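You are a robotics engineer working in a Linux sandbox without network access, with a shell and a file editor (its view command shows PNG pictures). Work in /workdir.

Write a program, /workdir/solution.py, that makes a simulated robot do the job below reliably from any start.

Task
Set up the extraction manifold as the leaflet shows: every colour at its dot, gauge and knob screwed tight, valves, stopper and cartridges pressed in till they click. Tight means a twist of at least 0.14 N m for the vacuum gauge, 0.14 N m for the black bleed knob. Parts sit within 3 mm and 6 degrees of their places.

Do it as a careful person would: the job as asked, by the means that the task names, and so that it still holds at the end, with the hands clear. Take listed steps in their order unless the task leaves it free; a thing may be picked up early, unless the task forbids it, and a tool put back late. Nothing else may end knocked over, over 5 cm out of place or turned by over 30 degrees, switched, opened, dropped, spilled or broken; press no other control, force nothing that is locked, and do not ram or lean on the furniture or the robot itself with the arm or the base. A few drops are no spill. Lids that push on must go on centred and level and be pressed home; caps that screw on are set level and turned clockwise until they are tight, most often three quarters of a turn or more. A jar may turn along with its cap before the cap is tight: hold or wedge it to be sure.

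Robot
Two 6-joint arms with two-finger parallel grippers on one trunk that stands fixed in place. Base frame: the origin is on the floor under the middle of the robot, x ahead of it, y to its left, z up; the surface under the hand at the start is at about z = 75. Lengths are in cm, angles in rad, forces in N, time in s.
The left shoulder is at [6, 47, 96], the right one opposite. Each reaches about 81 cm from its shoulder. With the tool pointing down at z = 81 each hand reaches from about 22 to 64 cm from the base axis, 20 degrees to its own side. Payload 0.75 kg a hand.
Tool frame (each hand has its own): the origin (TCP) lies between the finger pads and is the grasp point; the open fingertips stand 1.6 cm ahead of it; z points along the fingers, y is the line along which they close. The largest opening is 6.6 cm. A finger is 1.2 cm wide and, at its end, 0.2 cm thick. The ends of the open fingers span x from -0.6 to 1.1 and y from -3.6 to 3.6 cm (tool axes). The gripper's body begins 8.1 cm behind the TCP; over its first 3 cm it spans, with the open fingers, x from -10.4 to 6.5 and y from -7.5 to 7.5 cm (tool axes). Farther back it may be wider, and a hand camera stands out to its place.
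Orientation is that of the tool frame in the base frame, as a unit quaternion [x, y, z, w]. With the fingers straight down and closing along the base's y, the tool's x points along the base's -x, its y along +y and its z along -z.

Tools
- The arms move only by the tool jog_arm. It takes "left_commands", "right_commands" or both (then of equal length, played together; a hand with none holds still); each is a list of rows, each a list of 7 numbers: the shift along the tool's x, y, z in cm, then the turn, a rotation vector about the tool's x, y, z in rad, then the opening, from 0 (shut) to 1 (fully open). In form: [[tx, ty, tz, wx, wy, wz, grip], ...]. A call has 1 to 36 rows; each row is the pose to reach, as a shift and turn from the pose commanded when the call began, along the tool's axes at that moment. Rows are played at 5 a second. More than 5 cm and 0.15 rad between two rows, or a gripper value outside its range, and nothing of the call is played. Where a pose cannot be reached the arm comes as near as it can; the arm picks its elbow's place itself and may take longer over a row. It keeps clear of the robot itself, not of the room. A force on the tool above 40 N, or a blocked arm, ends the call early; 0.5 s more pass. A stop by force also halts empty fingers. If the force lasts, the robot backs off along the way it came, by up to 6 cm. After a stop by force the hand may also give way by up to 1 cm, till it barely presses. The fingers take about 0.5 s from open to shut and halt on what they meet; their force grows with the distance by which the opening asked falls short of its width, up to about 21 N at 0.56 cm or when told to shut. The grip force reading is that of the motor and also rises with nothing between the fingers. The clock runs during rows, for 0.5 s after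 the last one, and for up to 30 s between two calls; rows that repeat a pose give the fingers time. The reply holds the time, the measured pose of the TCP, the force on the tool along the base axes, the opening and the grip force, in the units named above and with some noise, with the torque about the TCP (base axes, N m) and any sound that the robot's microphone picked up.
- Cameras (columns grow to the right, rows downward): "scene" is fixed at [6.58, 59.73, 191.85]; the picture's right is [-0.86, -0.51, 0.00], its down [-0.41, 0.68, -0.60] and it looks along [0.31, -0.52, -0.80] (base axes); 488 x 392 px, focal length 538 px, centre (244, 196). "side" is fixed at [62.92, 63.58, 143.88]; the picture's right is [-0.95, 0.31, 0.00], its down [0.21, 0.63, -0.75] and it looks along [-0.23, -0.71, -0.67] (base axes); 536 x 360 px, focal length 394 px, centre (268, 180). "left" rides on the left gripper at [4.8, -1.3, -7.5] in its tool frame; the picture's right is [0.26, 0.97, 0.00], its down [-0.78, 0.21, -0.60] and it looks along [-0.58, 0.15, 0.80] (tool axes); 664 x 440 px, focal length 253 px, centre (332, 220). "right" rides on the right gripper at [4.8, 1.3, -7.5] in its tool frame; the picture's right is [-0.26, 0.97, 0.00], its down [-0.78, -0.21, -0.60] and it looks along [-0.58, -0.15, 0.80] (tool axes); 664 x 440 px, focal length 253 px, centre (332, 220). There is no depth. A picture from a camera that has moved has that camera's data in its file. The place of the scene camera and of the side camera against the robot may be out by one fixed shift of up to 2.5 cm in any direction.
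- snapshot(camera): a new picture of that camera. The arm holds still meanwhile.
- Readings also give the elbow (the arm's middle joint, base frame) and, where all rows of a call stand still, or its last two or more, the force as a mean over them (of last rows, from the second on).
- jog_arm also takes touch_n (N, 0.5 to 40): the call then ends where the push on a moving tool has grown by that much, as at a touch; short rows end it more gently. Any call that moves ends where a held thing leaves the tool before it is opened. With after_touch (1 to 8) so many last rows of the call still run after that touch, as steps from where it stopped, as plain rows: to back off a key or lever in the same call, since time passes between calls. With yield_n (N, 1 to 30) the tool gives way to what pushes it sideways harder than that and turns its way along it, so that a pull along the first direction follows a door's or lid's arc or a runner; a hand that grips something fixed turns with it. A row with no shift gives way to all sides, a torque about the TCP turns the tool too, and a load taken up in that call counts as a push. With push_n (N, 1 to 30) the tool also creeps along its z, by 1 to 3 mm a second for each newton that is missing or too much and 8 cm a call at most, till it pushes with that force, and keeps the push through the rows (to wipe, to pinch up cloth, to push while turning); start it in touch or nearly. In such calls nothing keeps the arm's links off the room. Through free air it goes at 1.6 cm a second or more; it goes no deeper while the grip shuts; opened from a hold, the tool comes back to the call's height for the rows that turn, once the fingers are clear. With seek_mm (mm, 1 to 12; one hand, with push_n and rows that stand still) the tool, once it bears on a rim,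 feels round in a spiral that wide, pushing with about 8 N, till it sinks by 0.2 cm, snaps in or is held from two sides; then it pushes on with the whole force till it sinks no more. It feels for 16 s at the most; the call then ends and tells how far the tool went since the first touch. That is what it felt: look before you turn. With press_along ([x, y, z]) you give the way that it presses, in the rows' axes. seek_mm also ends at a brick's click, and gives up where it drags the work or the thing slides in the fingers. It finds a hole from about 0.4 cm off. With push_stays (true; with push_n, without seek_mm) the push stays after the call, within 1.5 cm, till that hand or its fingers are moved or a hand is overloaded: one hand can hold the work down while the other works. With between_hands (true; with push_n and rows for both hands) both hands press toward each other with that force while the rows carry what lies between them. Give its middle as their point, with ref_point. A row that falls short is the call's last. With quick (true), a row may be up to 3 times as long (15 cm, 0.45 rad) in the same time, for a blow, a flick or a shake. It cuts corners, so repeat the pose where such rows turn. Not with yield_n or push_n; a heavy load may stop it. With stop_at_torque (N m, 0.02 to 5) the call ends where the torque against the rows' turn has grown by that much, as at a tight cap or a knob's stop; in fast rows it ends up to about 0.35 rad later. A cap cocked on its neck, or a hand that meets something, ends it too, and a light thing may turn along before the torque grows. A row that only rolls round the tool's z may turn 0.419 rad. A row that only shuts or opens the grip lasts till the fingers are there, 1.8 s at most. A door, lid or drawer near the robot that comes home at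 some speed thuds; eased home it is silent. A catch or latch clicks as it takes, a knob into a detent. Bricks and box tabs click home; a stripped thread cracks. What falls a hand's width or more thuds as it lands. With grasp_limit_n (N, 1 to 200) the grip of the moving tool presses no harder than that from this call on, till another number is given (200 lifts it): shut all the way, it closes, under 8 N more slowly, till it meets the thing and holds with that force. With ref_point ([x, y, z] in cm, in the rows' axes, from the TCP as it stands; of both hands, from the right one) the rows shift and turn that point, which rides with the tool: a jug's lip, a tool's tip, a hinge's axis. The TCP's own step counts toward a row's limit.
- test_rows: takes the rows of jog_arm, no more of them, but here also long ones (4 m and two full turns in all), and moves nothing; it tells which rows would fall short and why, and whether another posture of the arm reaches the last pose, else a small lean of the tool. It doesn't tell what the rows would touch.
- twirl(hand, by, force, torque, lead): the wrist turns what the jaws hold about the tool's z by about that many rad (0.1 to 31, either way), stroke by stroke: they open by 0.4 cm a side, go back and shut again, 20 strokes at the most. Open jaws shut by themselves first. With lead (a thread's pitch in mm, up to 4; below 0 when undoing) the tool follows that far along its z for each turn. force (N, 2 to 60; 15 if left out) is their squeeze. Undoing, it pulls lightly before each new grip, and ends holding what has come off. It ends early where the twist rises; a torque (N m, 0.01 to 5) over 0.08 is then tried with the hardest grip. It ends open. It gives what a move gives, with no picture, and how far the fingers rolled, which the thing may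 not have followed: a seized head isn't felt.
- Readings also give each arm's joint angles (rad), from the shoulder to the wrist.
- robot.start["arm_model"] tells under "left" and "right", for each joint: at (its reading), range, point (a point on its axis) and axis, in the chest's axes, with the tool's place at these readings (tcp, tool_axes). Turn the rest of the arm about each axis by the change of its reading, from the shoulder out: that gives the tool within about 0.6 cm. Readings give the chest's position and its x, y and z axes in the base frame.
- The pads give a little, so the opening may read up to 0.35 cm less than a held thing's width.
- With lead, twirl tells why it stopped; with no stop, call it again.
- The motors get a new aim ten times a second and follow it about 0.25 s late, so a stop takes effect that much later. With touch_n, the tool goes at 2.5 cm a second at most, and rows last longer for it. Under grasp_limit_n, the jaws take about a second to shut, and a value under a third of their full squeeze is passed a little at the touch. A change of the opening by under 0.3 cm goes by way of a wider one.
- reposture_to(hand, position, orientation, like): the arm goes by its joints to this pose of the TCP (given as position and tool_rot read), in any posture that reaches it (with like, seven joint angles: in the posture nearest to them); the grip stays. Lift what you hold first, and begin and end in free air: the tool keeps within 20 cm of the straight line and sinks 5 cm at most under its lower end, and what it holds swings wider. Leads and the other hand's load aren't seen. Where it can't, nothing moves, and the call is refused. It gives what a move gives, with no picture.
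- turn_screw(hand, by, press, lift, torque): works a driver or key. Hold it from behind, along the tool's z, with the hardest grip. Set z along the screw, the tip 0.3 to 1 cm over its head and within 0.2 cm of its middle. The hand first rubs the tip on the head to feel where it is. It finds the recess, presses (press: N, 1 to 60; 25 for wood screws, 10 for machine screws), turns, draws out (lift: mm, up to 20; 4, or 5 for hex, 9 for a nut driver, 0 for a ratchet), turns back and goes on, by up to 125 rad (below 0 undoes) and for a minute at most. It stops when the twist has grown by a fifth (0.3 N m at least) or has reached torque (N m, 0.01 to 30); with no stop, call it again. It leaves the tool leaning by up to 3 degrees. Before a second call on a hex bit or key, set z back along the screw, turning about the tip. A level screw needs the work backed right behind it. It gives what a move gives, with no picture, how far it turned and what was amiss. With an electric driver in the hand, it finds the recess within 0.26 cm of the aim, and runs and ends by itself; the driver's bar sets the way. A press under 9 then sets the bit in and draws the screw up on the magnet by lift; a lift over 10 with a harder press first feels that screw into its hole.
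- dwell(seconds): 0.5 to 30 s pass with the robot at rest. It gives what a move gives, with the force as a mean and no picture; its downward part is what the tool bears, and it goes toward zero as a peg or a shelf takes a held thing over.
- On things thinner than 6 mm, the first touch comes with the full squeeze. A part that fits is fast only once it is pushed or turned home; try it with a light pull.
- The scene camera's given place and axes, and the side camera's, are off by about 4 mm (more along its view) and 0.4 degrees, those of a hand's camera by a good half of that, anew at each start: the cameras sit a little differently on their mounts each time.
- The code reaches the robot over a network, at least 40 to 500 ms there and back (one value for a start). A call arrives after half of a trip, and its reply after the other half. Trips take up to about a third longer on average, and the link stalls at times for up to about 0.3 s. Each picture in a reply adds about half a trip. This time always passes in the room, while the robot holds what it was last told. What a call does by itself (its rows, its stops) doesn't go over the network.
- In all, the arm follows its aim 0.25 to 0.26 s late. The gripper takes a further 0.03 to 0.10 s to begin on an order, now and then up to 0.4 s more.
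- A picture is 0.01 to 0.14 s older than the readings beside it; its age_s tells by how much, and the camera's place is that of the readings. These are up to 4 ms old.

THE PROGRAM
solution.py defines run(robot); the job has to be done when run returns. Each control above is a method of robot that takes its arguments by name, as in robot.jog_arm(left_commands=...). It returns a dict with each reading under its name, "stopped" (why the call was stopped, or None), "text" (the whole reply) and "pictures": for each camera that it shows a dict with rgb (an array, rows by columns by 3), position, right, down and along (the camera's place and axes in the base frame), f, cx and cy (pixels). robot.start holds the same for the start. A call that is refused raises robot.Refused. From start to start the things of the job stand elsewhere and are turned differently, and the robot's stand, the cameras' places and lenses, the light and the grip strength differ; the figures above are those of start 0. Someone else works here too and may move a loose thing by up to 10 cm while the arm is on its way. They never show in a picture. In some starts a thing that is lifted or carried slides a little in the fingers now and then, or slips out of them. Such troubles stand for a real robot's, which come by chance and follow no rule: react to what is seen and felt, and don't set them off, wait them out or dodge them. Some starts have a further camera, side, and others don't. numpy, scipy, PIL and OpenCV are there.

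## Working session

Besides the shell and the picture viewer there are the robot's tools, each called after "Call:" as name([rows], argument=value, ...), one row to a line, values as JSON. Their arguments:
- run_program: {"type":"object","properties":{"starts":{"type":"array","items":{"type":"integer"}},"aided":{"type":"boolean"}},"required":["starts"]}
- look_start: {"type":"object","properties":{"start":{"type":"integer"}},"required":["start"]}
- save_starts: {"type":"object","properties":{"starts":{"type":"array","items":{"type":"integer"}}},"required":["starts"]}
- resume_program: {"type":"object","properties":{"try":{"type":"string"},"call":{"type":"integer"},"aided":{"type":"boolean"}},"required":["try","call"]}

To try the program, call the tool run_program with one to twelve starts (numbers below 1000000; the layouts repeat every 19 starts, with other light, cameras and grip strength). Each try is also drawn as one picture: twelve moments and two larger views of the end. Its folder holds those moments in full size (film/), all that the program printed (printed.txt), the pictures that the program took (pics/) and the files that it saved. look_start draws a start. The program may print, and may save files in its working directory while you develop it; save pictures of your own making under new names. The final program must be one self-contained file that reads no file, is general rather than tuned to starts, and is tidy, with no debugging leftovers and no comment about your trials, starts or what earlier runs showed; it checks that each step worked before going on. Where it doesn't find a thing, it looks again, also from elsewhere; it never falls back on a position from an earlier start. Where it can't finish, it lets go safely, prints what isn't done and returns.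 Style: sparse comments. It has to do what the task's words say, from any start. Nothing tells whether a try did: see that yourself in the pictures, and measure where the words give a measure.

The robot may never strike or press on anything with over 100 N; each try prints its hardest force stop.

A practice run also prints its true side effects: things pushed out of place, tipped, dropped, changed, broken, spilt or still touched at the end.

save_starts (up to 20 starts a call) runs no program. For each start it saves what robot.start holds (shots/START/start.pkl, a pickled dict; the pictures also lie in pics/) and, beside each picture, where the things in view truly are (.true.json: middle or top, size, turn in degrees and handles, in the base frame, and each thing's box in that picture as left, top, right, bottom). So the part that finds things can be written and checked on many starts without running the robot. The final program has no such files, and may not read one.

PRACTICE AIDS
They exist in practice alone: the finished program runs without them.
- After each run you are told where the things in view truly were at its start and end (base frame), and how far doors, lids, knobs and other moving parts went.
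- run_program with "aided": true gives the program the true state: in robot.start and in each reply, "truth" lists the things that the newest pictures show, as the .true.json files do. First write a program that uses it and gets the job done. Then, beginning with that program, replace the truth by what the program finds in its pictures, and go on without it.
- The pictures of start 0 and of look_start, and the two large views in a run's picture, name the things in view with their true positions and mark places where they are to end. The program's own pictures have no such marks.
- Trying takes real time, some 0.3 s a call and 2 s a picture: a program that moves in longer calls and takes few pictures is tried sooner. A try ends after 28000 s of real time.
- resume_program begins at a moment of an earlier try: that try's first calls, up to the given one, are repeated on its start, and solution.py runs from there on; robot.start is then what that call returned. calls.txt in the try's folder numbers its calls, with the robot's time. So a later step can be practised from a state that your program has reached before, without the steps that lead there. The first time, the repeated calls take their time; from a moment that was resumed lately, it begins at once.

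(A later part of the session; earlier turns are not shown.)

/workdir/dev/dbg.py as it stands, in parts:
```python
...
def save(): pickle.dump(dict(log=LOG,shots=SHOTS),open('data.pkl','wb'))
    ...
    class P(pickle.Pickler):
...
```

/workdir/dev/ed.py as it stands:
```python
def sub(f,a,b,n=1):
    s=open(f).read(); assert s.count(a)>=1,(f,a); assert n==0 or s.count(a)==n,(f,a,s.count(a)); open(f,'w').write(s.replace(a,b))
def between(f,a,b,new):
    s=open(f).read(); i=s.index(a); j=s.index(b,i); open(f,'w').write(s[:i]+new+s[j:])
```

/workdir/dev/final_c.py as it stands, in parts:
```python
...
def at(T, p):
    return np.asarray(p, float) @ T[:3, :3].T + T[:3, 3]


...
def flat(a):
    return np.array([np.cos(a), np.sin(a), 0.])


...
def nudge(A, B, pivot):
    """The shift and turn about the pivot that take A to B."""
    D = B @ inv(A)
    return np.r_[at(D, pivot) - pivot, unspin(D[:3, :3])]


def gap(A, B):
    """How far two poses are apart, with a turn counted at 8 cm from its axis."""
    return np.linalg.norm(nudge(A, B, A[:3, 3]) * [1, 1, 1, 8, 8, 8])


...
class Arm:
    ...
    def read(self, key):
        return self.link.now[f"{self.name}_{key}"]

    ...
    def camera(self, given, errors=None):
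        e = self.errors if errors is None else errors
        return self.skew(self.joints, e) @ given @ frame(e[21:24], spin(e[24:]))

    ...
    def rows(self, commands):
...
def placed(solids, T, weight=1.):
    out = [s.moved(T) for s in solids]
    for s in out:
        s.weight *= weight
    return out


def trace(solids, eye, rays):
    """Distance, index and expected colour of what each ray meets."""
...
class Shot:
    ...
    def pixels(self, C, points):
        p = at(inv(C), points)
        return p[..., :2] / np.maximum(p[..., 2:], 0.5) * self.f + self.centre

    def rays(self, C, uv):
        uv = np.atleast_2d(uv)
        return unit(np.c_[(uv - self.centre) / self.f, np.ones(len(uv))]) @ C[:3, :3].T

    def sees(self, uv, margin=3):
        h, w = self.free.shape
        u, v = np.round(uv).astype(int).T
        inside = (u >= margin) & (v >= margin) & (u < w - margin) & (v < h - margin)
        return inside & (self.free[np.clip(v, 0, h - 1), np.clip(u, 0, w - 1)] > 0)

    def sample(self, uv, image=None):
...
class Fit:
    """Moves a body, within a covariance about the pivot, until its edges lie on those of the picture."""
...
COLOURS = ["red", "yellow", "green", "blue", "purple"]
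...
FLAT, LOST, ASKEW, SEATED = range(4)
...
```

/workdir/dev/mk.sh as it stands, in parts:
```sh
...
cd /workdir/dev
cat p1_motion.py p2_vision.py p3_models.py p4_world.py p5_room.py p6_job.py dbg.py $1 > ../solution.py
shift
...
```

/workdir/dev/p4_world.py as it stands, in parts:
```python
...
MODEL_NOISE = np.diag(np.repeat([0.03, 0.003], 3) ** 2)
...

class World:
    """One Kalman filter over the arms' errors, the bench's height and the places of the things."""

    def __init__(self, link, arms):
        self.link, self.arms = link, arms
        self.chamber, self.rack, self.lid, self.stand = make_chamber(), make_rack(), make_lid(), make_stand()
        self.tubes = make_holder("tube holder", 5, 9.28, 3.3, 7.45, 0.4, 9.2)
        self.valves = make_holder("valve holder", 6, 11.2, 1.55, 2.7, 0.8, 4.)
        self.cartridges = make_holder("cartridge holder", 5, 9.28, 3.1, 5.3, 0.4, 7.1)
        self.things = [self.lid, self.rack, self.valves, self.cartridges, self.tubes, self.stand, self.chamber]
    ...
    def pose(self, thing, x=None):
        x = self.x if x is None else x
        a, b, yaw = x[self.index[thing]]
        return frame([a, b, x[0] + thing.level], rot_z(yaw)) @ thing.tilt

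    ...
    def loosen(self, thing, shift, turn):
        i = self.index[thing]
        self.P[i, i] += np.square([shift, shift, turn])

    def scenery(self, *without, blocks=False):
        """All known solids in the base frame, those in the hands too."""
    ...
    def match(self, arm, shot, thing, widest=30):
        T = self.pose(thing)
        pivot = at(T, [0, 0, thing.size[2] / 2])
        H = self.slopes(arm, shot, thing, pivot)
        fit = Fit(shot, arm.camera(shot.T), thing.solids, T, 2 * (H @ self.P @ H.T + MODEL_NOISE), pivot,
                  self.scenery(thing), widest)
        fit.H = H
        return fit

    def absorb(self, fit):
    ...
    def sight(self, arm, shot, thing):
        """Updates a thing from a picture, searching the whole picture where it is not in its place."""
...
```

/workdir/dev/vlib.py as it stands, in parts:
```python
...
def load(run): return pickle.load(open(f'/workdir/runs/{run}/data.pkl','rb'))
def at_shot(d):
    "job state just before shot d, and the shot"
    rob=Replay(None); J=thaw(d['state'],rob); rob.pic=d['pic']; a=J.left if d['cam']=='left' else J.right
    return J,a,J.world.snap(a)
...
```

View /workdir/tmp/m.png

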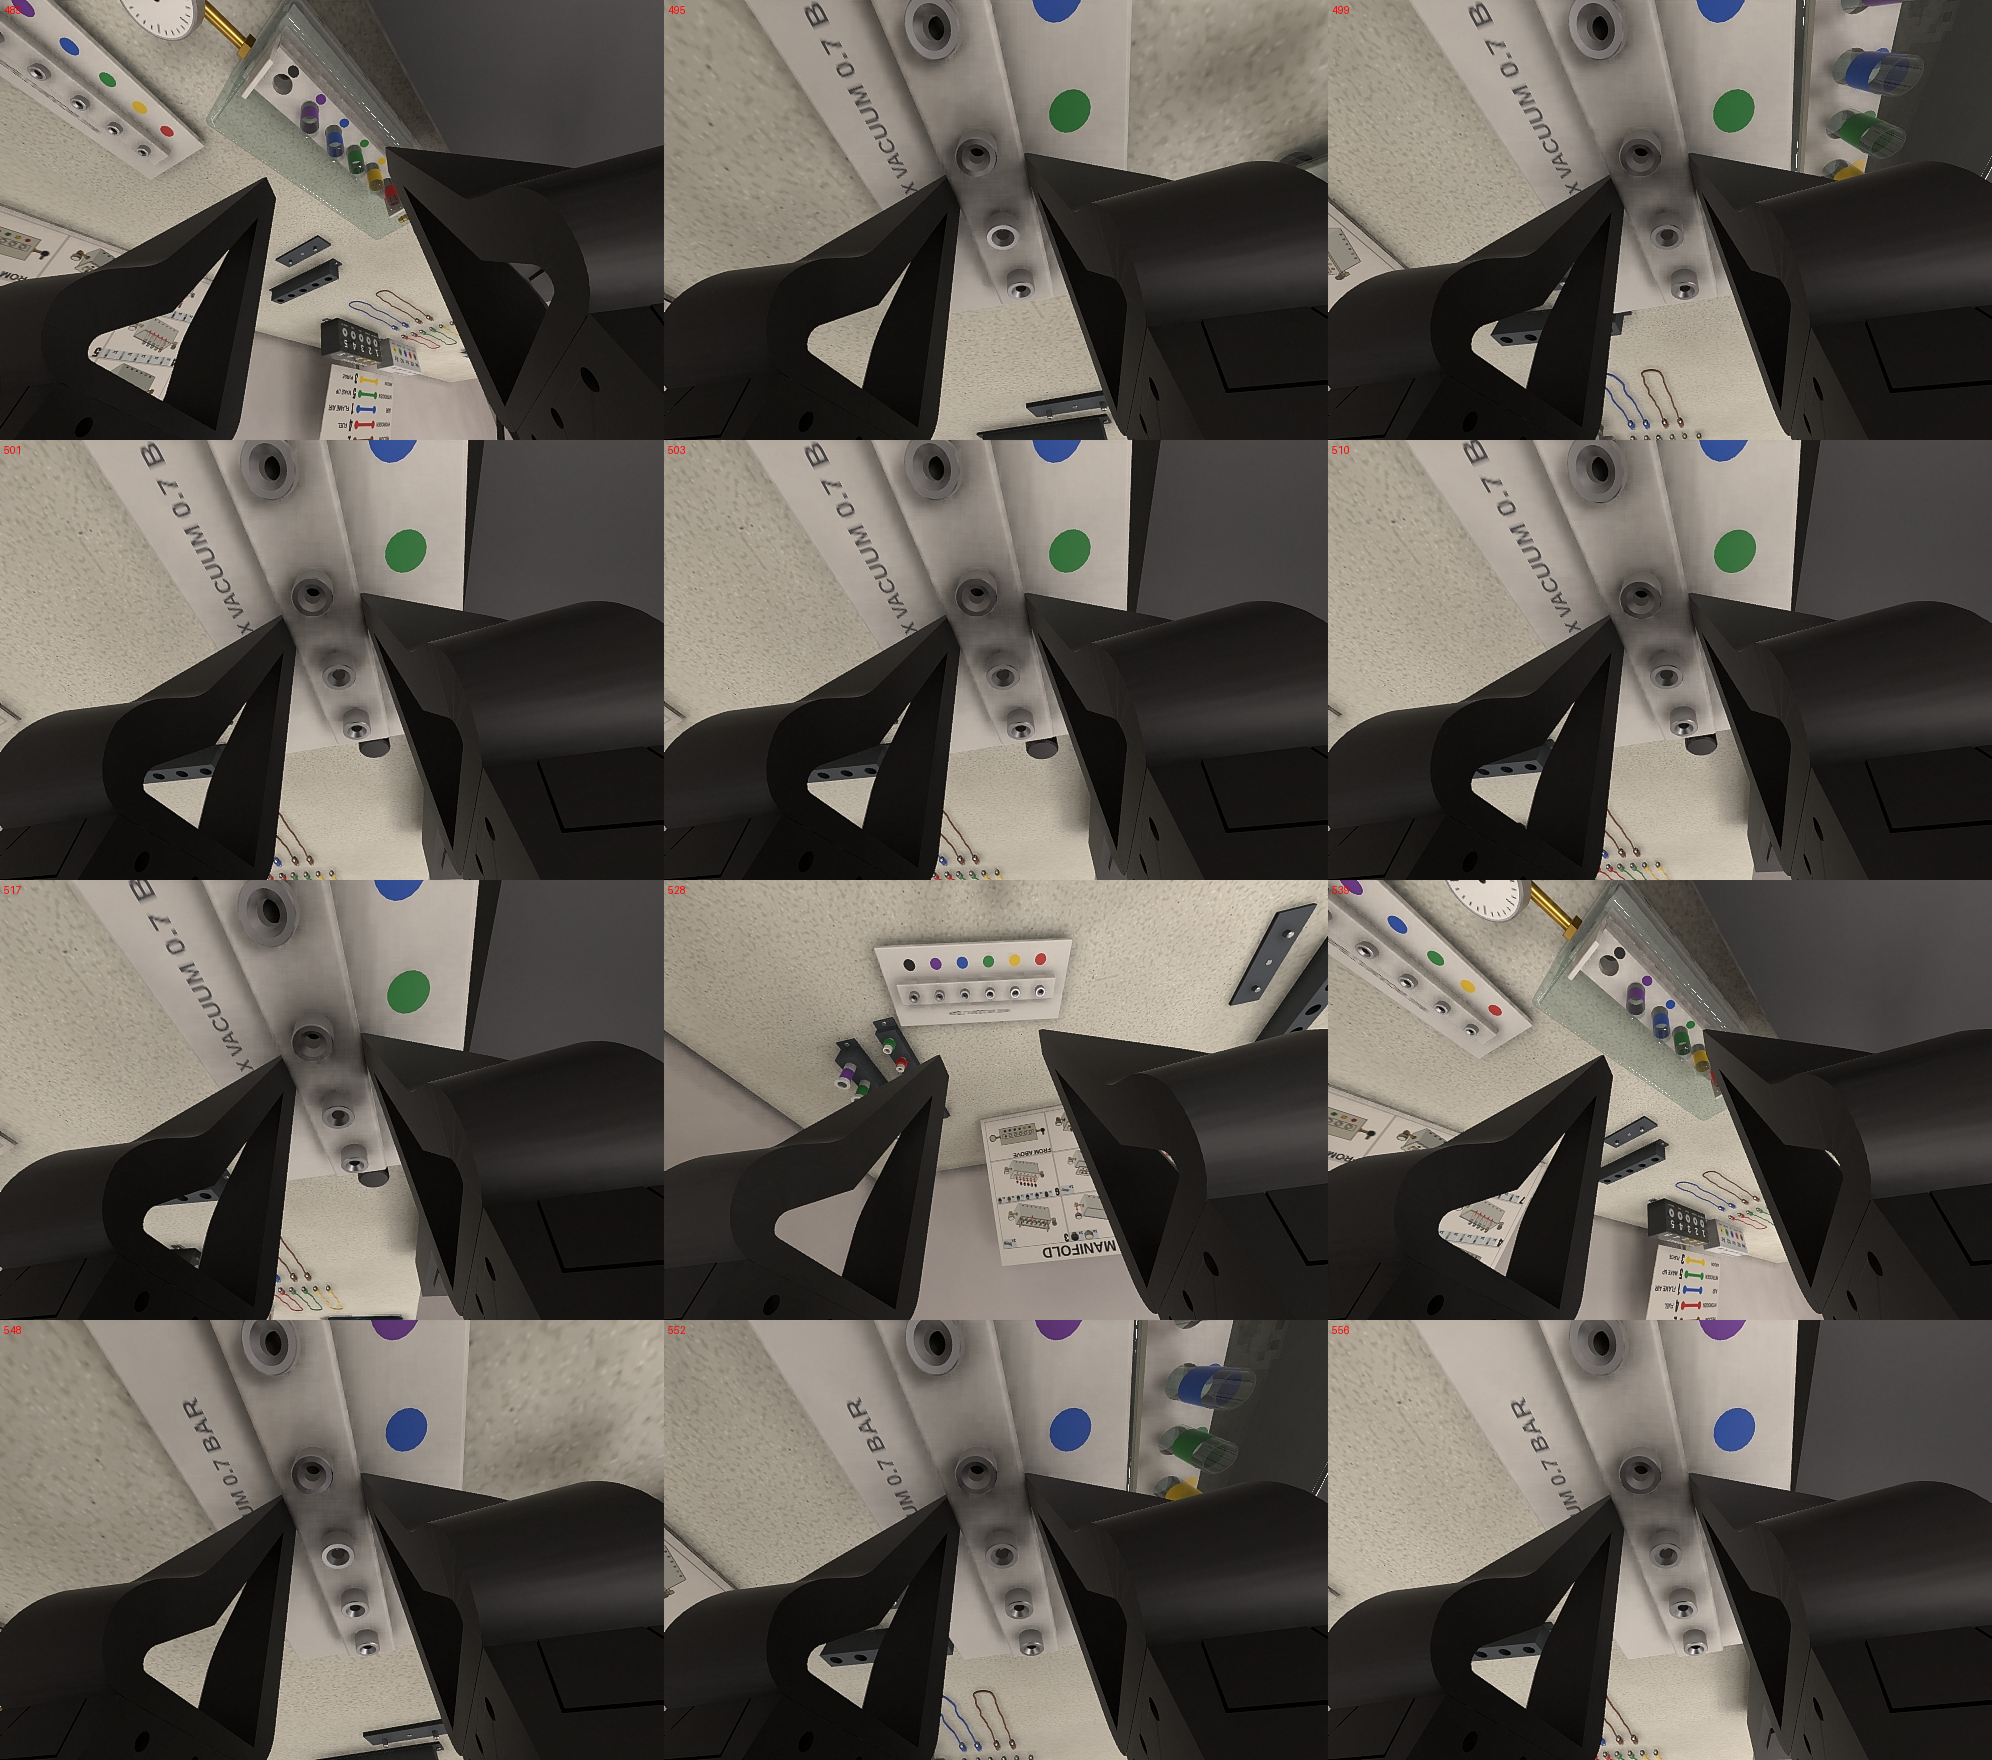

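```bash
cd /workdir/runs/049_start186; python - <<'E'
from PIL import Image, ImageDraw
fs=['471_left','474_right','477_right','479_right','481_right','483_right','485_right','488_right','491_right','542_right','544_right','537_right']
M=Image.new('RGB',(664*3,440*4))
for k,f in enumerate(fs):
    im=Image.open(f'pics/{f}.png').convert('RGB'); ImageDraw.Draw(im).text((4,4),f,fill='red'); M.paste(im,(k%3*664,k//3*440))
M.save('/workdir/tmp/m.png')
import json
for f in fs: print(f,json.load(open(f'pics/{f}.json'))['position'])
E
```

```text
471_left [37.94, -3.01, 93.05]
474_right [19.04, -15.55, 105.14]
477_right [42.58, -19.12, 95.15]
479_right [42.36, -18.84, 89.78]
481_right [17.35, -18.3, 107.17]
483_right [28.93, -29.32, 107.13]
485_right [18.95, -15.86, 104.96]
488_right [42.36, -24.42, 95.13]
491_right [42.38, -24.25, 89.61]
542_right [41.55, -27.41, 94.73]
544_right [41.33, -27.45, 89.33]
537_right [27.87, -31.64, 107.29]
```

View /workdir/tmp/m.png

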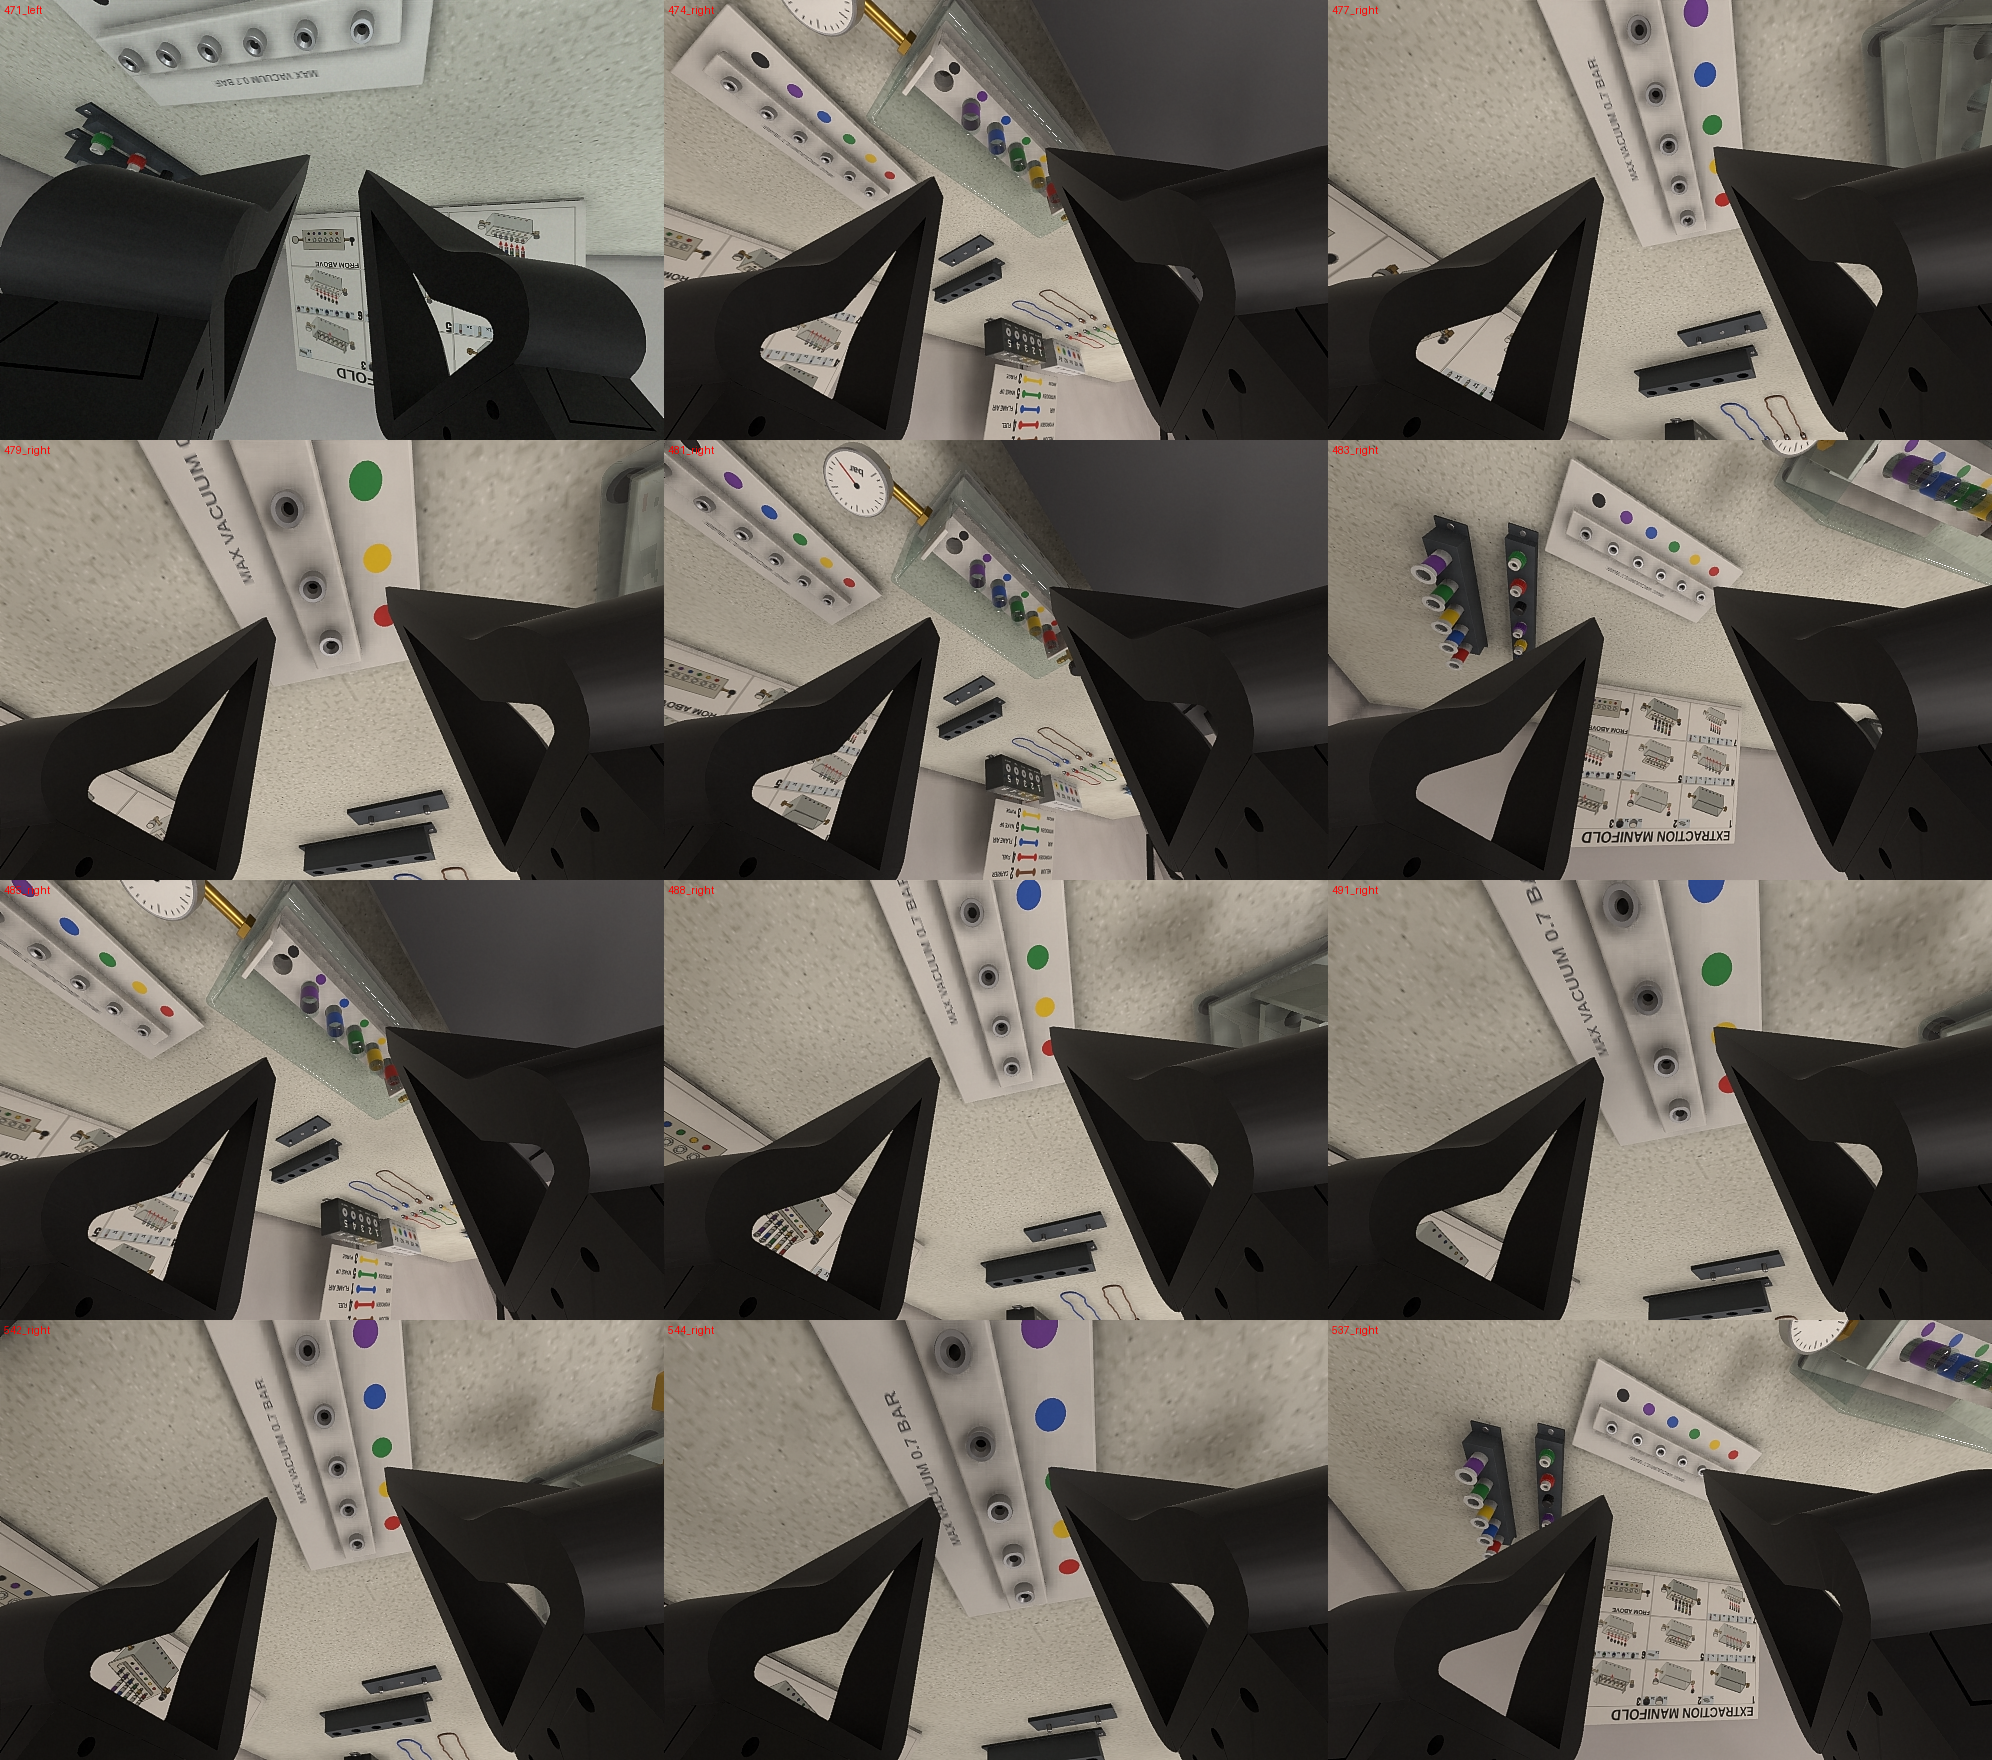

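```bash
cd /workdir/dev; cp -r ../dev ../dev_bak_d 2>/dev/null; python - <<'E'
from ed import sub
sub('p4_world.py', """        fit = Fit(shot, arm.camera(shot.T), thing.solids, T, 2 * (H @ self.P @ H.T + MODEL_NOISE), pivot,
                  self.scenery(thing), widest)
        fit.H = H
        return fit
""", """        C, others = arm.camera(shot.T), self.scenery(thing)
        fit = Fit(shot, C, thing.solids, T, 2 * (H @ self.P @ H.T + MODEL_NOISE), pivot, others, widest)
        if thing in (self.rack, self.lid) and miscoloured(shot, C, thing, fit.T, others):
            fit.share = 0.
        fit.H = H
        return fit
""")
sub('p4_world.py', """class World:
""", '''def miscoloured(shot, C, thing, T, others):
    """Whether the dots show each other's colours, as they do where a fit is out by whole places."""
    dots = at(T, [probe[:3] for probe in thing.probes[:len(COLOURS)]])
    uv = shot.pixels(C, dots)
    depth = trace(placed(thing.solids, T) + others, C[:3, 3], shot.rays(C, uv))[0]
    shown = shot.sees(uv) & (depth > np.linalg.norm(dots - C[:3, 3], axis=1) - 0.3)
    likeness = np.array([shot.sample(uv, shot.likeness(colour)) for colour in COLOURS])
    return (likeness.diagonal() - (likeness - 2 * np.eye(len(COLOURS))).max(0)) @ shown < -1


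class World:
''')
E
cat dbg.py | head -60; ls -la ../runs/048_start173/
```

```text
import pickle, time, io, re, os, traceback
np.set_printoptions(linewidth=200,suppress=True,precision=2)
LOG=[]; SHOTS=[]; TRUTH={}; BASE=[0]
def note(*a):
    with open('notes.txt','a') as f: print(f'{BASE[0]+len(LOG)}/{len(SHOTS)}',*[round(float(x),2) if isinstance(x,(float,np.floating)) else x for x in a],file=f)
_call=Link.call
def _truth(r):
    t=r.get('truth')
    if t:
        for x in (t if isinstance(t,list) else t.get('things',[])): TRUTH[x['name']]=x
def extra(r):
    return ' | '.join(l for l in r['text'].split('\n') if l.strip() and not re.match(r'(left|right)_(position|tool_rot|force|mean force|ft_torque|opening|grip_force|joint angles|elbow)|chest|clock|truth|stops so far|(left|right) joints allow',l))
def call(self,name,**o):
    r=_call(self,name,**o); _truth(r)
    LOG.append(dict(name=name,o=o,r={k:v for k,v in r.items() if k!='pictures'}))
    e=extra(r)
    if not re.fullmatch(QUIET,e): note('>>',name,e[:500])
    return r
QUIET=r''
Link.call=call
JOB=[]
def picture(self,camera,tag=''):
    r=self.listen(self.robot.snapshot(camera=camera)); _truth(r); p=r['pictures'][camera]
    LOG.append(dict(name='snapshot',o=camera,r={}))
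    SHOTS.append(dict(cam=camera,tag=tag,n=BASE[0]+len(LOG),pic=p,r={k:v for k,v in self.now.items() if k!='pictures'},truth=r.get('truth'),state=freeze(JOB[0]) if JOB else None))
    return p
Link.picture=picture
def save(): pickle.dump(dict(log=LOG,shots=SHOTS),open('data.pkl','wb'))
def freeze(job):
    class P(pickle.Pickler):
        def persistent_id(s,o):
            if isinstance(o,type) and globals().get(o.__name__) is o: return o.__name__
            if o is job.link.robot: return 'ROBOT'
            if isinstance(o,Shot): return 'NONE'
    job.link.now={k:v for k,v in job.link.now.items() if k!='pictures'}
    f=io.BytesIO(); P(f,2).dump(job); return f.getvalue()
def thaw(data,robot):
    class U(pickle.Unpickler):
        def persistent_load(s,n): return robot if n=='ROBOT' else None if n=='NONE' else globals()[n]
    job=U(io.BytesIO(data)).load(); W=job.world
    for p in W.parts.values():
        q=Part(p.kind,p.colour); p.__dict__.update({k:v for k,v in q.__dict__.items() if k not in ('home','place') and (k in ('body','blocks','length','width','grasp') or k not in p.__dict__)})
    job.link.clicks=getattr(job.link,'clicks',0); job.done=getattr(job,'done',[]); job.searches=getattr(job,'searches',0); job.patience=getattr(job,'patience',20)
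    for t in W.things: t.astray=getattr(t,'astray',False); t.doubtful=getattr(t,'doubtful',False); t.tilt=getattr(t,'tilt',np.eye(4)); t.lie=getattr(t,'lie',SEATED if t.level else FLAT if t.known or not t.loose else LOST)
    for a in job.arms: a.unsure=getattr(a,'unsure',True)
    for t,m in ((W.tubes,3.3),(W.valves,1.55),(W.cartridges,3.1)): t.mouth=m
    for t,q in ((W.chamber,make_chamber()),(W.rack,make_rack()),(W.lid,make_lid()),(W.stand,make_stand())):
        t.__dict__.update({k:v for k,v in q.__dict__.items() if k not in ('lie','level','known','parts','astray','tilt','doubtful')})
    return job
def checkpoint(job,tag):
    n=BASE[0]+len(LOG); open(f'ck{n}.pkl','wb').write(freeze(job)); note(f'== checkpoint {n} {tag} t={job.link.now["clock"]}')
def begin(robot):
    if RESUME: 
        import base64,zlib
        jobs=[(thaw(zlib.decompress(base64.b64decode(r[1])),robot),r[0]) for r in RESUME]
        job,BASE[0]=min(jobs,key=lambda j:abs(j[0].link.now['clock']-robot.start['clock']))
    else: job=Job(robot); job.done=[]
    JOB[:]=[job]; return job
total 198188
drwxr-xr-x   4 agent agent      4096 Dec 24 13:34 .
drwxr-xr-x 190 agent agent      4096 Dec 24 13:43 ..
-rw-r--r--   1 agent agent     15600 Jan  1  1970 calls.txt
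-rw-r--r--   1 agent agent    165894 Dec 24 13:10 ck172.pkl
-rw-r--r--   1 agent agent    166300 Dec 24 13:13 ck255.pkl
-rw-r--r--   1 agent agent    166209 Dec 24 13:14 ck301.pkl
-rw-r--r--   1 agent agent    166145 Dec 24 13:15 ck316.pkl
-rw-r--r--   1 agent agent    166042 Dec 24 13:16 ck339.pkl
-rw-r--r--   1 agent agent    166277 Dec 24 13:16 ck361.pkl
-rw-r--r--   1 agent agent    163513 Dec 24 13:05 ck38.pkl
-rw-r--r--   1 agent agent    166234 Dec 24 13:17 ck383.pkl
-rw-r--r--   1 agent agent    166302 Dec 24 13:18 ck405.pkl
-rw-r--r--   1 agent agent    165597 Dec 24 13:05 ck42.pkl
-rw-r--r--   1 agent agent    166523 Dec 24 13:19 ck427.pkl
-rw-r--r--   1 agent agent    166281 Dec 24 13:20 ck461.pkl
-rw-r--r--   1 agent agent    166507 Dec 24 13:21 ck483.pkl
-rw-r--r--   1 agent agent    166398 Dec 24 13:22 ck507.pkl
-rw-r--r--   1 agent agent    166510 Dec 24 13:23 ck539.pkl
-rw-r--r--   1 agent agent    166489 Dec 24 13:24 ck564.pkl
-rw-r--r--   1 agent agent    166478 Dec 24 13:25 ck587.pkl
-rw-r--r--   1 agent agent    166538 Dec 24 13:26 ck611.pkl
-rw-r--r--   1 agent agent    166683 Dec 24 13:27 ck634.pkl
-rw-r--r--   1 agent agent    166688 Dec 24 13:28 ck659.pkl
-rw-r--r--   1 agent agent    166619 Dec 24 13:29 ck684.pkl
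-rw-r--r--   1 agent agent    166554 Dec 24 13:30 ck708.pkl
-rw-r--r--   1 agent agent    166666 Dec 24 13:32 ck733.pkl
-rw-r--r--   1 agent agent    166678 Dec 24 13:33 ck757.pkl
-rw-r--r--   1 agent agent    167076 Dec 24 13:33 ck765.pkl
-rw-r--r--   1 agent agent 197113684 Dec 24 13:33 data.pkl
drwxr-xr-x   2 agent agent      4096 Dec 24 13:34 film
-rw-r--r--   1 agent agent   1426545 Jan  1  1970 film.png
-rw-r--r--   1 agent agent     29788 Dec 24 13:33 notes.txt
drwxr-xr-x   2 agent agent     20480 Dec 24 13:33 pics
-rw-r--r--   1 agent agent         0 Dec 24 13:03 printed.txt
-rw-r--r--   1 agent agent    114504 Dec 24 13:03 solution.py
```

```bash
cd /workdir/dev; cat > t54.py <<'E'
from vlib import *
import vlib,sys,time
from multiprocessing import Pool
real=miscoloured
def score(shot,C,thing,T,others):
    dots = at(T, [probe[:3] for probe in thing.probes[:len(COLOURS)]])
    uv = shot.pixels(C, dots)
    depth = trace(placed(thing.solids, T) + others, C[:3, 3], shot.rays(C, uv))[0]
    shown = shot.sees(uv) & (depth > np.linalg.norm(dots - C[:3, 3], axis=1) - 0.3)
    likeness = np.array([shot.sample(uv, shot.likeness(colour)) for colour in COLOURS])
    return (likeness.diagonal() - (likeness - 2 * np.eye(len(COLOURS))).max(0)) @ shown, shown.sum()
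vlib.miscoloured=lambda *a:False
def one(run):
    D=load(run)['shots']; rows=[]
    for l in open(f'/workdir/runs/{run}/notes.txt'):
        if ' look ' not in l: continue
        k=int(l.split()[0].split('/')[1])-1
        for tag in ('rac+','lid+'):
            if tag not in l: continue
            J,a,shot=at_shot(D[k]); W=J.world; th=W.rack if tag=='rac+' else W.lid
            if not th.known: continue
            if th.parts and k%3: continue
            W.loosen(th,.1,.01); x0=W.x.copy(); C=a.camera(shot.T)
            f=W.match(a,shot,th)
            if not (f.share>.55 and f.count>15): continue
            s,n=score(shot,C,th,f.T,W.scenery(th)); row=[k,tag=='lid+',len(th.parts),th.lie,f.share,s,n]
            for d in (3.2,-3.2):
                W.x=x0.copy(); i=W.index[th]; W.x[i[:2]]+=d*flat(W.x[i[2]])[:2]
                f=W.match(a,shot,th); ok=f.share > 0.55 and f.count > (15 if f.share > 0.8 else 25)
                row+=[ok,score(shot,C,th,f.T,W.scenery(th))[0]]
            rows.append(row)
    return np.array(rows,float)
if __name__=='__main__':
    runs=[f'048_start{s}' for s in eval(sys.argv[1])]
    with Pool(2) as p: R=p.map(one,runs)
    for r,run in zip(R,runs):
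        print(run,len(r),'true flagged',(r[:,5]<-1).sum(),'min',r[:,5].min().round(2),'| alias accepted',(r[:,7]+r[:,9]).sum(),'of',2*len(r),'still',((r[:,7]>0)&(r[:,8]>=-1)).sum()+((r[:,9]>0)&(r[:,10]>=-1)).sum())
        for q in r:
            if q[5]<-0.3 or (q[7] and q[8]>=-1) or (q[9] and q[10]>=-1): print('   ',q)
E
time OMP_NUM_THREADS=1 timeout 560 python t54.py "range(173,179)"
```

```text
048_start173 44 true flagged 0 min 0.0 | alias accepted 60.0 of 88 still 5
    [ 1.    1.    0.    0.    0.96 10.    5.    1.   10.    1.   -8.  ]
    [ 5.    0.    0.    0.    0.74  0.63  5.    0.   -0.56  1.   -0.14]
    [5.   1.   0.   0.   0.85 0.   5.   1.   0.   1.   0.  ]
    [56.    0.    0.    0.    0.69  2.    1.    0.   -2.    1.    0.  ]
048_start174 44 true flagged 0 min 0.0 | alias accepted 78.0 of 88 still 6
    [ 1.    1.    0.    0.    0.94 10.    5.    1.   10.    1.   -8.  ]
    [5.   0.   0.   0.   0.88 4.55 5.   1.   4.39 1.   4.64]
    [ 5.    1.    0.    0.    0.93  1.17  4.    1.   -1.18  1.    1.22]
    [100.    1.    0.    0.    0.7   0.    0.    1.    0.    1.    0. ]
048_start175 48 true flagged 0 min 0.0 | alias accepted 75.0 of 96 still 7
    [1.   0.   0.   0.   0.73 0.   5.   1.   0.   0.   0.  ]
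    [ 1.    1.    0.    0.    0.88 10.    5.    1.   10.    1.   -8.  ]
    [5.   0.   0.   0.   0.78 0.   5.   1.   0.   1.   0.  ]
    [5.   1.   0.   0.   0.82 0.   5.   1.   0.   1.   0.  ]
    [105.     0.     4.     3.     0.8    2.63   2.     0.    -2.66   1.    -0.64]
048_start176 46 true flagged 0 min 0.0 | alias accepted 69.0 of 92 still 5
    [ 1.    1.    0.    0.    0.94  9.96  5.    1.   -7.96  1.    9.9 ]
    [ 5.    0.    0.    0.    0.93  8.76  5.    1.    9.13  1.   -6.71]
    [5.   1.   0.   0.   0.89 3.31 5.   1.   3.12 1.   3.48]
    [104.     1.     0.     0.     0.73   0.     0.     0.     0.     1.     0.  ]
048_start177 46 true flagged 0 min 0.74 | alias accepted 79.0 of 92 still 6
    [1.   0.   0.   0.   0.89 0.9  5.   1.   0.78 1.   0.58]
    [ 1.   1.   0.   0.   0.9  6.   3.   1.   6.   1.  -6. ]
    [ 4.    0.    0.    0.    0.88  4.    2.    1.    4.    1.   -2.  ]
    [5.   0.   0.   0.   0.82 0.74 5.   1.   0.51 1.   0.63]
048_start178 39 true flagged 0 min 0.0 | alias accepted 57.0 of 78 still 4
    [5.   0.   0.   0.   0.83 8.3  5.   1.   8.58 1.   8.37]
    [ 5.    1.    0.    0.    0.92  2.36  5.    1.   -2.33  1.    2.27]
    [174.     1.    11.     3.     0.77   2.     1.     0.    -2.     1.     0.  ]
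real	0m49.192s
user	1m32.926s
sys	0m1.699s
```

```bash
cd /workdir/dev; ls -d ../runs/04*/data.pkl | tr '\n' ' '; sed -i "s/runs=\[f'048_start{s}' for s in eval(sys.argv\[1\])\]/runs=sys.argv[1:]/; s/if q\[5\]<-0.3 or (q\[7\] and q\[8\]>=-1) or (q\[9\] and q\[10\]>=-1)/if q[5]<-0.3 or q[0]>20 and ((q[7] and q[8]>=-1) or (q[9] and q[10]>=-1))/" t54.py; time OMP_NUM_THREADS=1 timeout 560 python t54.py $(cd ../runs; ls -d 048_start179 048_start18* 043_start*)
```

```text
../runs/040_start154/data.pkl ../runs/041_start143/data.pkl ../runs/041_start145/data.pkl ../runs/041_start149/data.pkl ../runs/041_start154/data.pkl ../runs/041_start156/data.pkl ../runs/041_start157/data.pkl ../runs/042_start154/data.pkl ../runs/043_start161/data.pkl ../runs/043_start162/data.pkl ../runs/043_start163/data.pkl ../runs/043_start164/data.pkl ../runs/043_start165/data.pkl ../runs/043_start166/data.pkl ../runs/043_start167/data.pkl ../runs/043_start168/data.pkl ../runs/043_start169/data.pkl ../runs/043_start170/data.pkl ../runs/043_start171/data.pkl ../runs/043_start172/data.pkl ../runs/044_start166/data.pkl ../runs/045_start171/data.pkl ../runs/046_start141/data.pkl ../runs/046_start142/data.pkl ../runs/046_start143/data.pkl ../runs/046_start144/data.pkl ../runs/046_start145/data.pkl ../runs/046_start146/data.pkl ../runs/046_start147/data.pkl ../runs/046_start148/data.pkl ../runs/046_start149/data.pkl ../runs/046_start150/data.pkl ../runs/046_start151/data.pkl ../runs/046_start152/data.pkl ../runs/047_start120/data.pkl ../runs/047_start121/data.pkl ../runs/047_start122/data.pkl ../runs/047_start123/data.pkl ../runs/047_start124/data.pkl ../runs/047_start125/data.pkl ../runs/047_start126/data.pkl ../runs/047_start127/data.pkl ../runs/047_start128/data.pkl ../runs/047_start129/data.pkl ../runs/047_start130/data.pkl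 ../runs/047_start131/data.pkl ../runs/048_start173/data.pkl ../runs/048_start174/data.pkl ../runs/048_start175/data.pkl ../runs/048_start176/data.pkl ../runs/048_start177/data.pkl ../runs/048_start178/data.pkl ../runs/048_start179/data.pkl ../runs/048_start180/data.pkl ../runs/048_start181/data.pkl ../runs/048_start182/data.pkl ../runs/048_start183/data.pkl ../runs/048_start184/data.pkl 043_start161 46 true flagged 0 min 0.0 | alias accepted 75.0 of 92 still 7
    [107.     1.     0.     0.     0.72   0.     0.     1.     0.     1.     0.  ]
043_start162 14 true flagged 0 min 2.0 | alias accepted 27.0 of 28 still 4
043_start163 45 true flagged 0 min 0.0 | alias accepted 76.0 of 90 still 9
    [53.    0.    0.    0.    0.81  2.    1.    1.   -2.    1.    0.  ]
    [98.    1.    0.    0.    0.74  0.    0.    1.    0.    1.    0.  ]
043_start164 46 true flagged 0 min 0.0 | alias accepted 65.0 of 92 still 11
    [60.    0.    0.    0.    0.67  8.    4.    1.    8.    0.   -6.  ]
043_start165 46 true flagged 0 min 0.0 | alias accepted 80.0 of 92 still 8
    [98.    1.    0.    0.    0.78  0.    0.    1.    0.    1.    0.  ]
043_start166 47 true flagged 0 min 0.0 | alias accepted 57.0 of 94 still 6
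    [90.    0.    4.    3.    0.79  2.    1.    1.   -2.    1.    0.  ]
043_start167 41 true flagged 0 min 0.0 | alias accepted 74.0 of 82 still 6
    [99.   1.   0.   0.   0.6  0.   0.   1.   0.   0.   0. ]
043_start168 48 true flagged 0 min 0.88 | alias accepted 73.0 of 96 still 8
    [55.   0.   0.   0.   0.8  2.   1.   1.  -2.   1.   0. ]
    [57.    0.    0.    0.    0.85 10.    5.    1.   10.    1.   -8.  ]
    [102.     1.     0.     0.     0.88   8.     4.     1.     8.     1.    -6.  ]
043_start169 44 true flagged 0 min 0.56 | alias accepted 63.0 of 88 still 5
043_start170 47 true flagged 0 min 0.0 | alias accepted 73.0 of 94 still 6
043_start171 17 true flagged 0 min 0.0 | alias accepted 31.0 of 34 still 7
043_start172 44 true flagged 0 min 0.0 | alias accepted 73.0 of 88 still 8
    [96.    0.    4.    3.    0.9   2.27  2.    1.   -2.26  1.   -0.27]
    [107.     1.     0.     0.     0.77   0.     0.     1.     0.     1.     0.  ]
048_start179 44 true flagged 0 min 0.0 | alias accepted 62.0 of 88 still 9
    [56.    0.    0.    0.    0.83  2.    1.    1.   -2.    1.    0.  ]
    [101.     1.     0.     0.     0.77   2.     1.     1.     0.     0.    -2.  ]
    [103.     1.     0.     0.     0.85  10.     5.     1.    10.     1.    -8.  ]
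048_start180 45 true flagged 0 min 0.0 | alias accepted 74.0 of 90 still 7
    [102.     1.     0.     0.     0.68   0.     0.     1.     0.     0.     0.  ]
048_start181 43 true flagged 0 min 0.0 | alias accepted 64.0 of 86 still 7
    [108.     0.     4.     3.     0.79   2.     1.     0.    -2.     1.     0.  ]
    [114.    1.    0.    0.    0.7   0.    0.    1.    0.    1.    0. ]
048_start182 42 true flagged 0 min 0.0 | alias accepted 69.0 of 84 still 8
    [53.    0.    0.    0.    0.87  0.    0.    1.    0.    1.    0.  ]
    [100.     1.     0.     0.     0.75   0.     0.     1.     0.     1.     0.  ]
    [177.    1.   11.    3.    0.9   2.    1.    1.   -2.    1.    0. ]
048_start183 46 true flagged 0 min 0.0 | alias accepted 78.0 of 92 still 8
    [106.     1.     0.     0.     0.71   0.     0.     1.     0.     0.     0.  ]
048_start184 47 true flagged 0 min 0.0 | alias accepted 81.0 of 94 still 9
    [98.    1.    0.    0.    0.75  0.    0.    1.    0.    1.    0.  ]
real	2m19.029s
user	4m17.750s
sys	0m3.939s
```

```bash
cd /workdir/dev; cat > t55.py <<'E'
from vlib import *
import vlib,sys,time,collections
from multiprocessing import Pool
def one(run):
    D=load(run)['shots']; rows=[]; rng=np.random.default_rng(int(run[-3:]))
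    L=open(f'/workdir/runs/{run}/notes.txt').read().split('\n')
    for n,l in enumerate(L):
        if ' at ' not in l: continue
        looks=[m for m in L[:n] if ' look ' in m][-2:]
        for which,m in enumerate(looks):
            k=int(m.split()[0].split('/')[1])-1
            for tag,name in (('rac+','rack'),('lid+','lid'),('cha+','chamber')):
                if tag not in m: continue
                for rep in range(3):
                    J,a,shot=at_shot(D[k]); W=J.world; th=getattr(W,name)
                    if th.lie!=FLAT: continue
                    x0,P0=W.x.copy(),W.P.copy()
                    if not W.sight(a,shot,th): continue
                    true=W.pose(th); W.x,W.P=x0.copy(),P0.copy()
                    for arm in W.arms: arm.errors=W.x[W.index[arm]]
                    i=W.index[th]; r=rng.uniform(1,10); ang=rng.uniform(0,6.28) if rep else rng.choice([0,np.pi])+rng.normal(0,.05)
                    W.x[i[:2]]+=r*flat(W.x[i[2]]+ang)[:2]; W.x[i[2]]+=rng.normal(0,.1)*(rep==2)
                    seen=W.sight(a,shot,th); g=gap(true,W.pose(th))
                    rows.append((name,which,'none' if not seen else 'ok' if g<0.8 else 'wrong',run,k,round(r,1),round(ang,2),np.round(nudge(true,W.pose(th),true[:3,3])[[0,1,5]],2).tolist()))
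    return rows
if __name__=='__main__':
    with Pool(2) as p: R=sum(p.map(one,sys.argv[1:]),[])
    for k,v in sorted(collections.Counter(r[:3] for r in R).items()): print(k,v)
    for r in R:
        if r[2]=='wrong': print(r)
E
time OMP_NUM_THREADS=1 timeout 570 python t55.py $(cd ../runs; ls -d 048_start17* 048_start180)
```

```text
('chamber', 0, 'none') 54
('chamber', 0, 'ok') 24
('chamber', 1, 'none') 57
('chamber', 1, 'ok') 21
('lid', 0, 'ok') 51
('lid', 1, 'none') 3
('lid', 1, 'ok') 48
('rack', 0, 'ok') 45
('rack', 1, 'ok') 45
real	1m9.732s
user	2m14.653s
sys	0m1.751s
```

```bash
cd /workdir/runs/049_start194; python - <<'E'
import json,glob
for f in sorted(glob.glob('pics/*.json')):
    n=int(f[5:8])
    if 415<n<540:
        d=json.load(open(f)); print(f[5:-5],[round(x) for x in d['position']],end='; ')
E
```

```text
417_left [58, 29, 94]; 422_left [22, 1, 101]; 424_left [22, 1, 98]; 431_left [22, 1, 97]; 434_left [49, 29, 102]; 436_left [48, 29, 95]; 440_left [48, 29, 95]; 444_left [23, 3, 103]; 446_left [23, 3, 99]; 454_left [23, 3, 97]; 457_left [52, 29, 101]; 459_left [52, 29, 94]; 463_left [52, 29, 95]; 467_left [24, 6, 102]; 469_left [24, 6, 98]; 476_left [24, 6, 97]; 480_right [18, -18, 107]; 483_left [49, 18, 108]; 486_left [54, 23, 91]; 488_left [57, 21, 87]; 497_right [18, -19, 107]; 501_left [47, 16, 108]; 504_left [53, 23, 91]; 506_left [55, 20, 87]; 515_left [43, 20, 93]; 517_left [19, 10, 105]; 520_left [47, 0, 95]; 522_left [47, 0, 90]; 526_left [47, 1, 88]; 532_left [35, 3, 98]; 534_left [24, 2, 99]; 536_left [24, 2, 98]; 
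```

```bash
cd /workdir/runs/049_start194; python - <<'E'
from PIL import Image, ImageDraw
fs=['483','486','488','501','504','506']
M=Image.new('RGB',(664*3,440*2))
for k,f in enumerate(fs):
    im=Image.open(f'pics/{f}_left.png').convert('RGB'); ImageDraw.Draw(im).text((4,4),f,fill='red'); M.paste(im,(k%3*664,k//3*440))
M.save('/workdir/tmp/m.png')
E
cd ..; grep -h -B7 "has moved\|fingers closed" 04[38]*/notes.txt | grep -E "look|TROUBLE| at |close" | cut -c1-150 | head -70
```

```text
1693/516 look left ['tub+'] [57.25 18.88 -3.14]
1695/517 look left ['tub-']
1697/518 look left ['tub-']
1698/518 at [ 0.    0.1  -0.35]
1699/518 close 1.6 0.0 18.6
1700/518 TROUBLE setting the green tube in the left fingers closed to 0.0 cm instead of 1.6 
1708/520 look left ['tub+'] [57.25 18.88 -3.14]
1710/521 look left ['tub-']
1712/522 look left ['tub-']
1713/522 at [-0.02 -0.06 -0.12]
1714/522 close 1.6 0.0 19.1
1715/522 TROUBLE setting the green tube in the left fingers closed to 0.0 cm instead of 1.6 
1723/524 look left ['tub+'] [57.25 18.88 -3.14]
1725/525 look left ['tub-']
1727/526 look left ['tub-']
1728/526 at [-0.08  0.07 -0.29]
1729/526 close 1.6 0.0 18.7
1730/526 TROUBLE setting the green tube in the left fingers closed to 0.0 cm instead of 1.6 
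1738/528 look left ['tub+'] [57.25 18.88 -3.14]
1740/529 look left ['tub-']
1742/530 look left ['tub-']
1743/530 at [-0.04  0.03 -0.16]
1744/530 close 1.6 0.0 18.5
1745/530 TROUBLE setting the green tube in the left fingers closed to 0.0 cm instead of 1.6 
1753/532 look left ['tub+'] [57.25 18.88 -3.14]
1755/533 look left ['tub-']
1757/534 look left ['tub-']
1758/534 at [ 0.11 -0.04  0.06]
1759/534 close 1.6 0.0 19.2
1760/534 TROUBLE setting the green tube in the left fingers closed to 0.0 cm instead of 1.6 
1768/536 look left ['tub+'] [57.25 18.88 -3.14]
1770/537 look left ['tub-']
1772/538 look left ['tub-']
1773/538 at [0.09 0.03 0.02]
1774/538 close 1.6 0.0 18.6
1775/538 TROUBLE setting the green tube in the left fingers closed to 0.0 cm instead of 1.6 
1787/542 look left ['tub-']
1788/542 at [ 0.29 -0.03  0.41]
1790/543 look left ['tub-']
1791/543 at [ 0.09 -0.16  0.1 ]
1792/543 close 1.6 0.0 19.2
1793/543 TROUBLE setting the green tube in the left fingers closed to 0.0 cm instead of 1.6 
414/100 look left ['lid+'] [ 43.96 -14.21  -1.76]
417/101 look right ['cha+'] [26.08 -2.15 -1.5 ]
420/102 look right ['lid+'] [ 43.95 -14.29  -1.76]
422/103 look right ['lid+'] [40.91 -9.61 -1.74]
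422/103 TROUBLE setting the lid on the lid has moved 
432/102 look left ['lid-']
435/103 look right ['lid+'] [45.31 -8.15 -1.67]
437/104 look right ['cha+'] [26.68 -1.71 -1.62]
440/105 look right ['lid+'] [45.3  -8.2  -1.67]
442/106 look right ['lid+'] [ 49.53 -11.77  -1.67]
442/106 TROUBLE setting the lid on the lid has moved 
428/102 look left ['lid+'] [46.48  6.71 -1.86]
430/103 look left ['cha+'] [26.48 -1.97  1.46]
433/104 look left ['lid+'] [46.52  6.67 -1.86]
435/105 look left ['lid+'] [42.35  2.43 -1.86]
435/105 TROUBLE setting the lid on the lid has moved 
1008/366 look left ['tub+'] [57.32 28.23  3.14]
1010/367 look left ['tub+'] [57.32 28.23  3.14]
1011/367 at [-0.22  0.17 -0.34]
1012/367 close 1.6 0.0 22.2
1013/367 TROUBLE setting the red tube in the left fingers closed to 0.0 cm instead of 1.6 
1019/368 look left ['tub+'] [57.32 28.23  3.14]
1021/369 look left ['tub+'] [57.32 28.23  3.14]
1022/369 at [-0.06 -0.   -0.29]
1023/369 close 1.6 0.0 24.0
1024/369 TROUBLE setting the red tube in the left fingers closed to 0.0 cm instead of 1.6 
1035/372 look left ['tub+'] [57.32 28.23  3.14]
1036/372 at [-0.36  0.06 -0.46]
```

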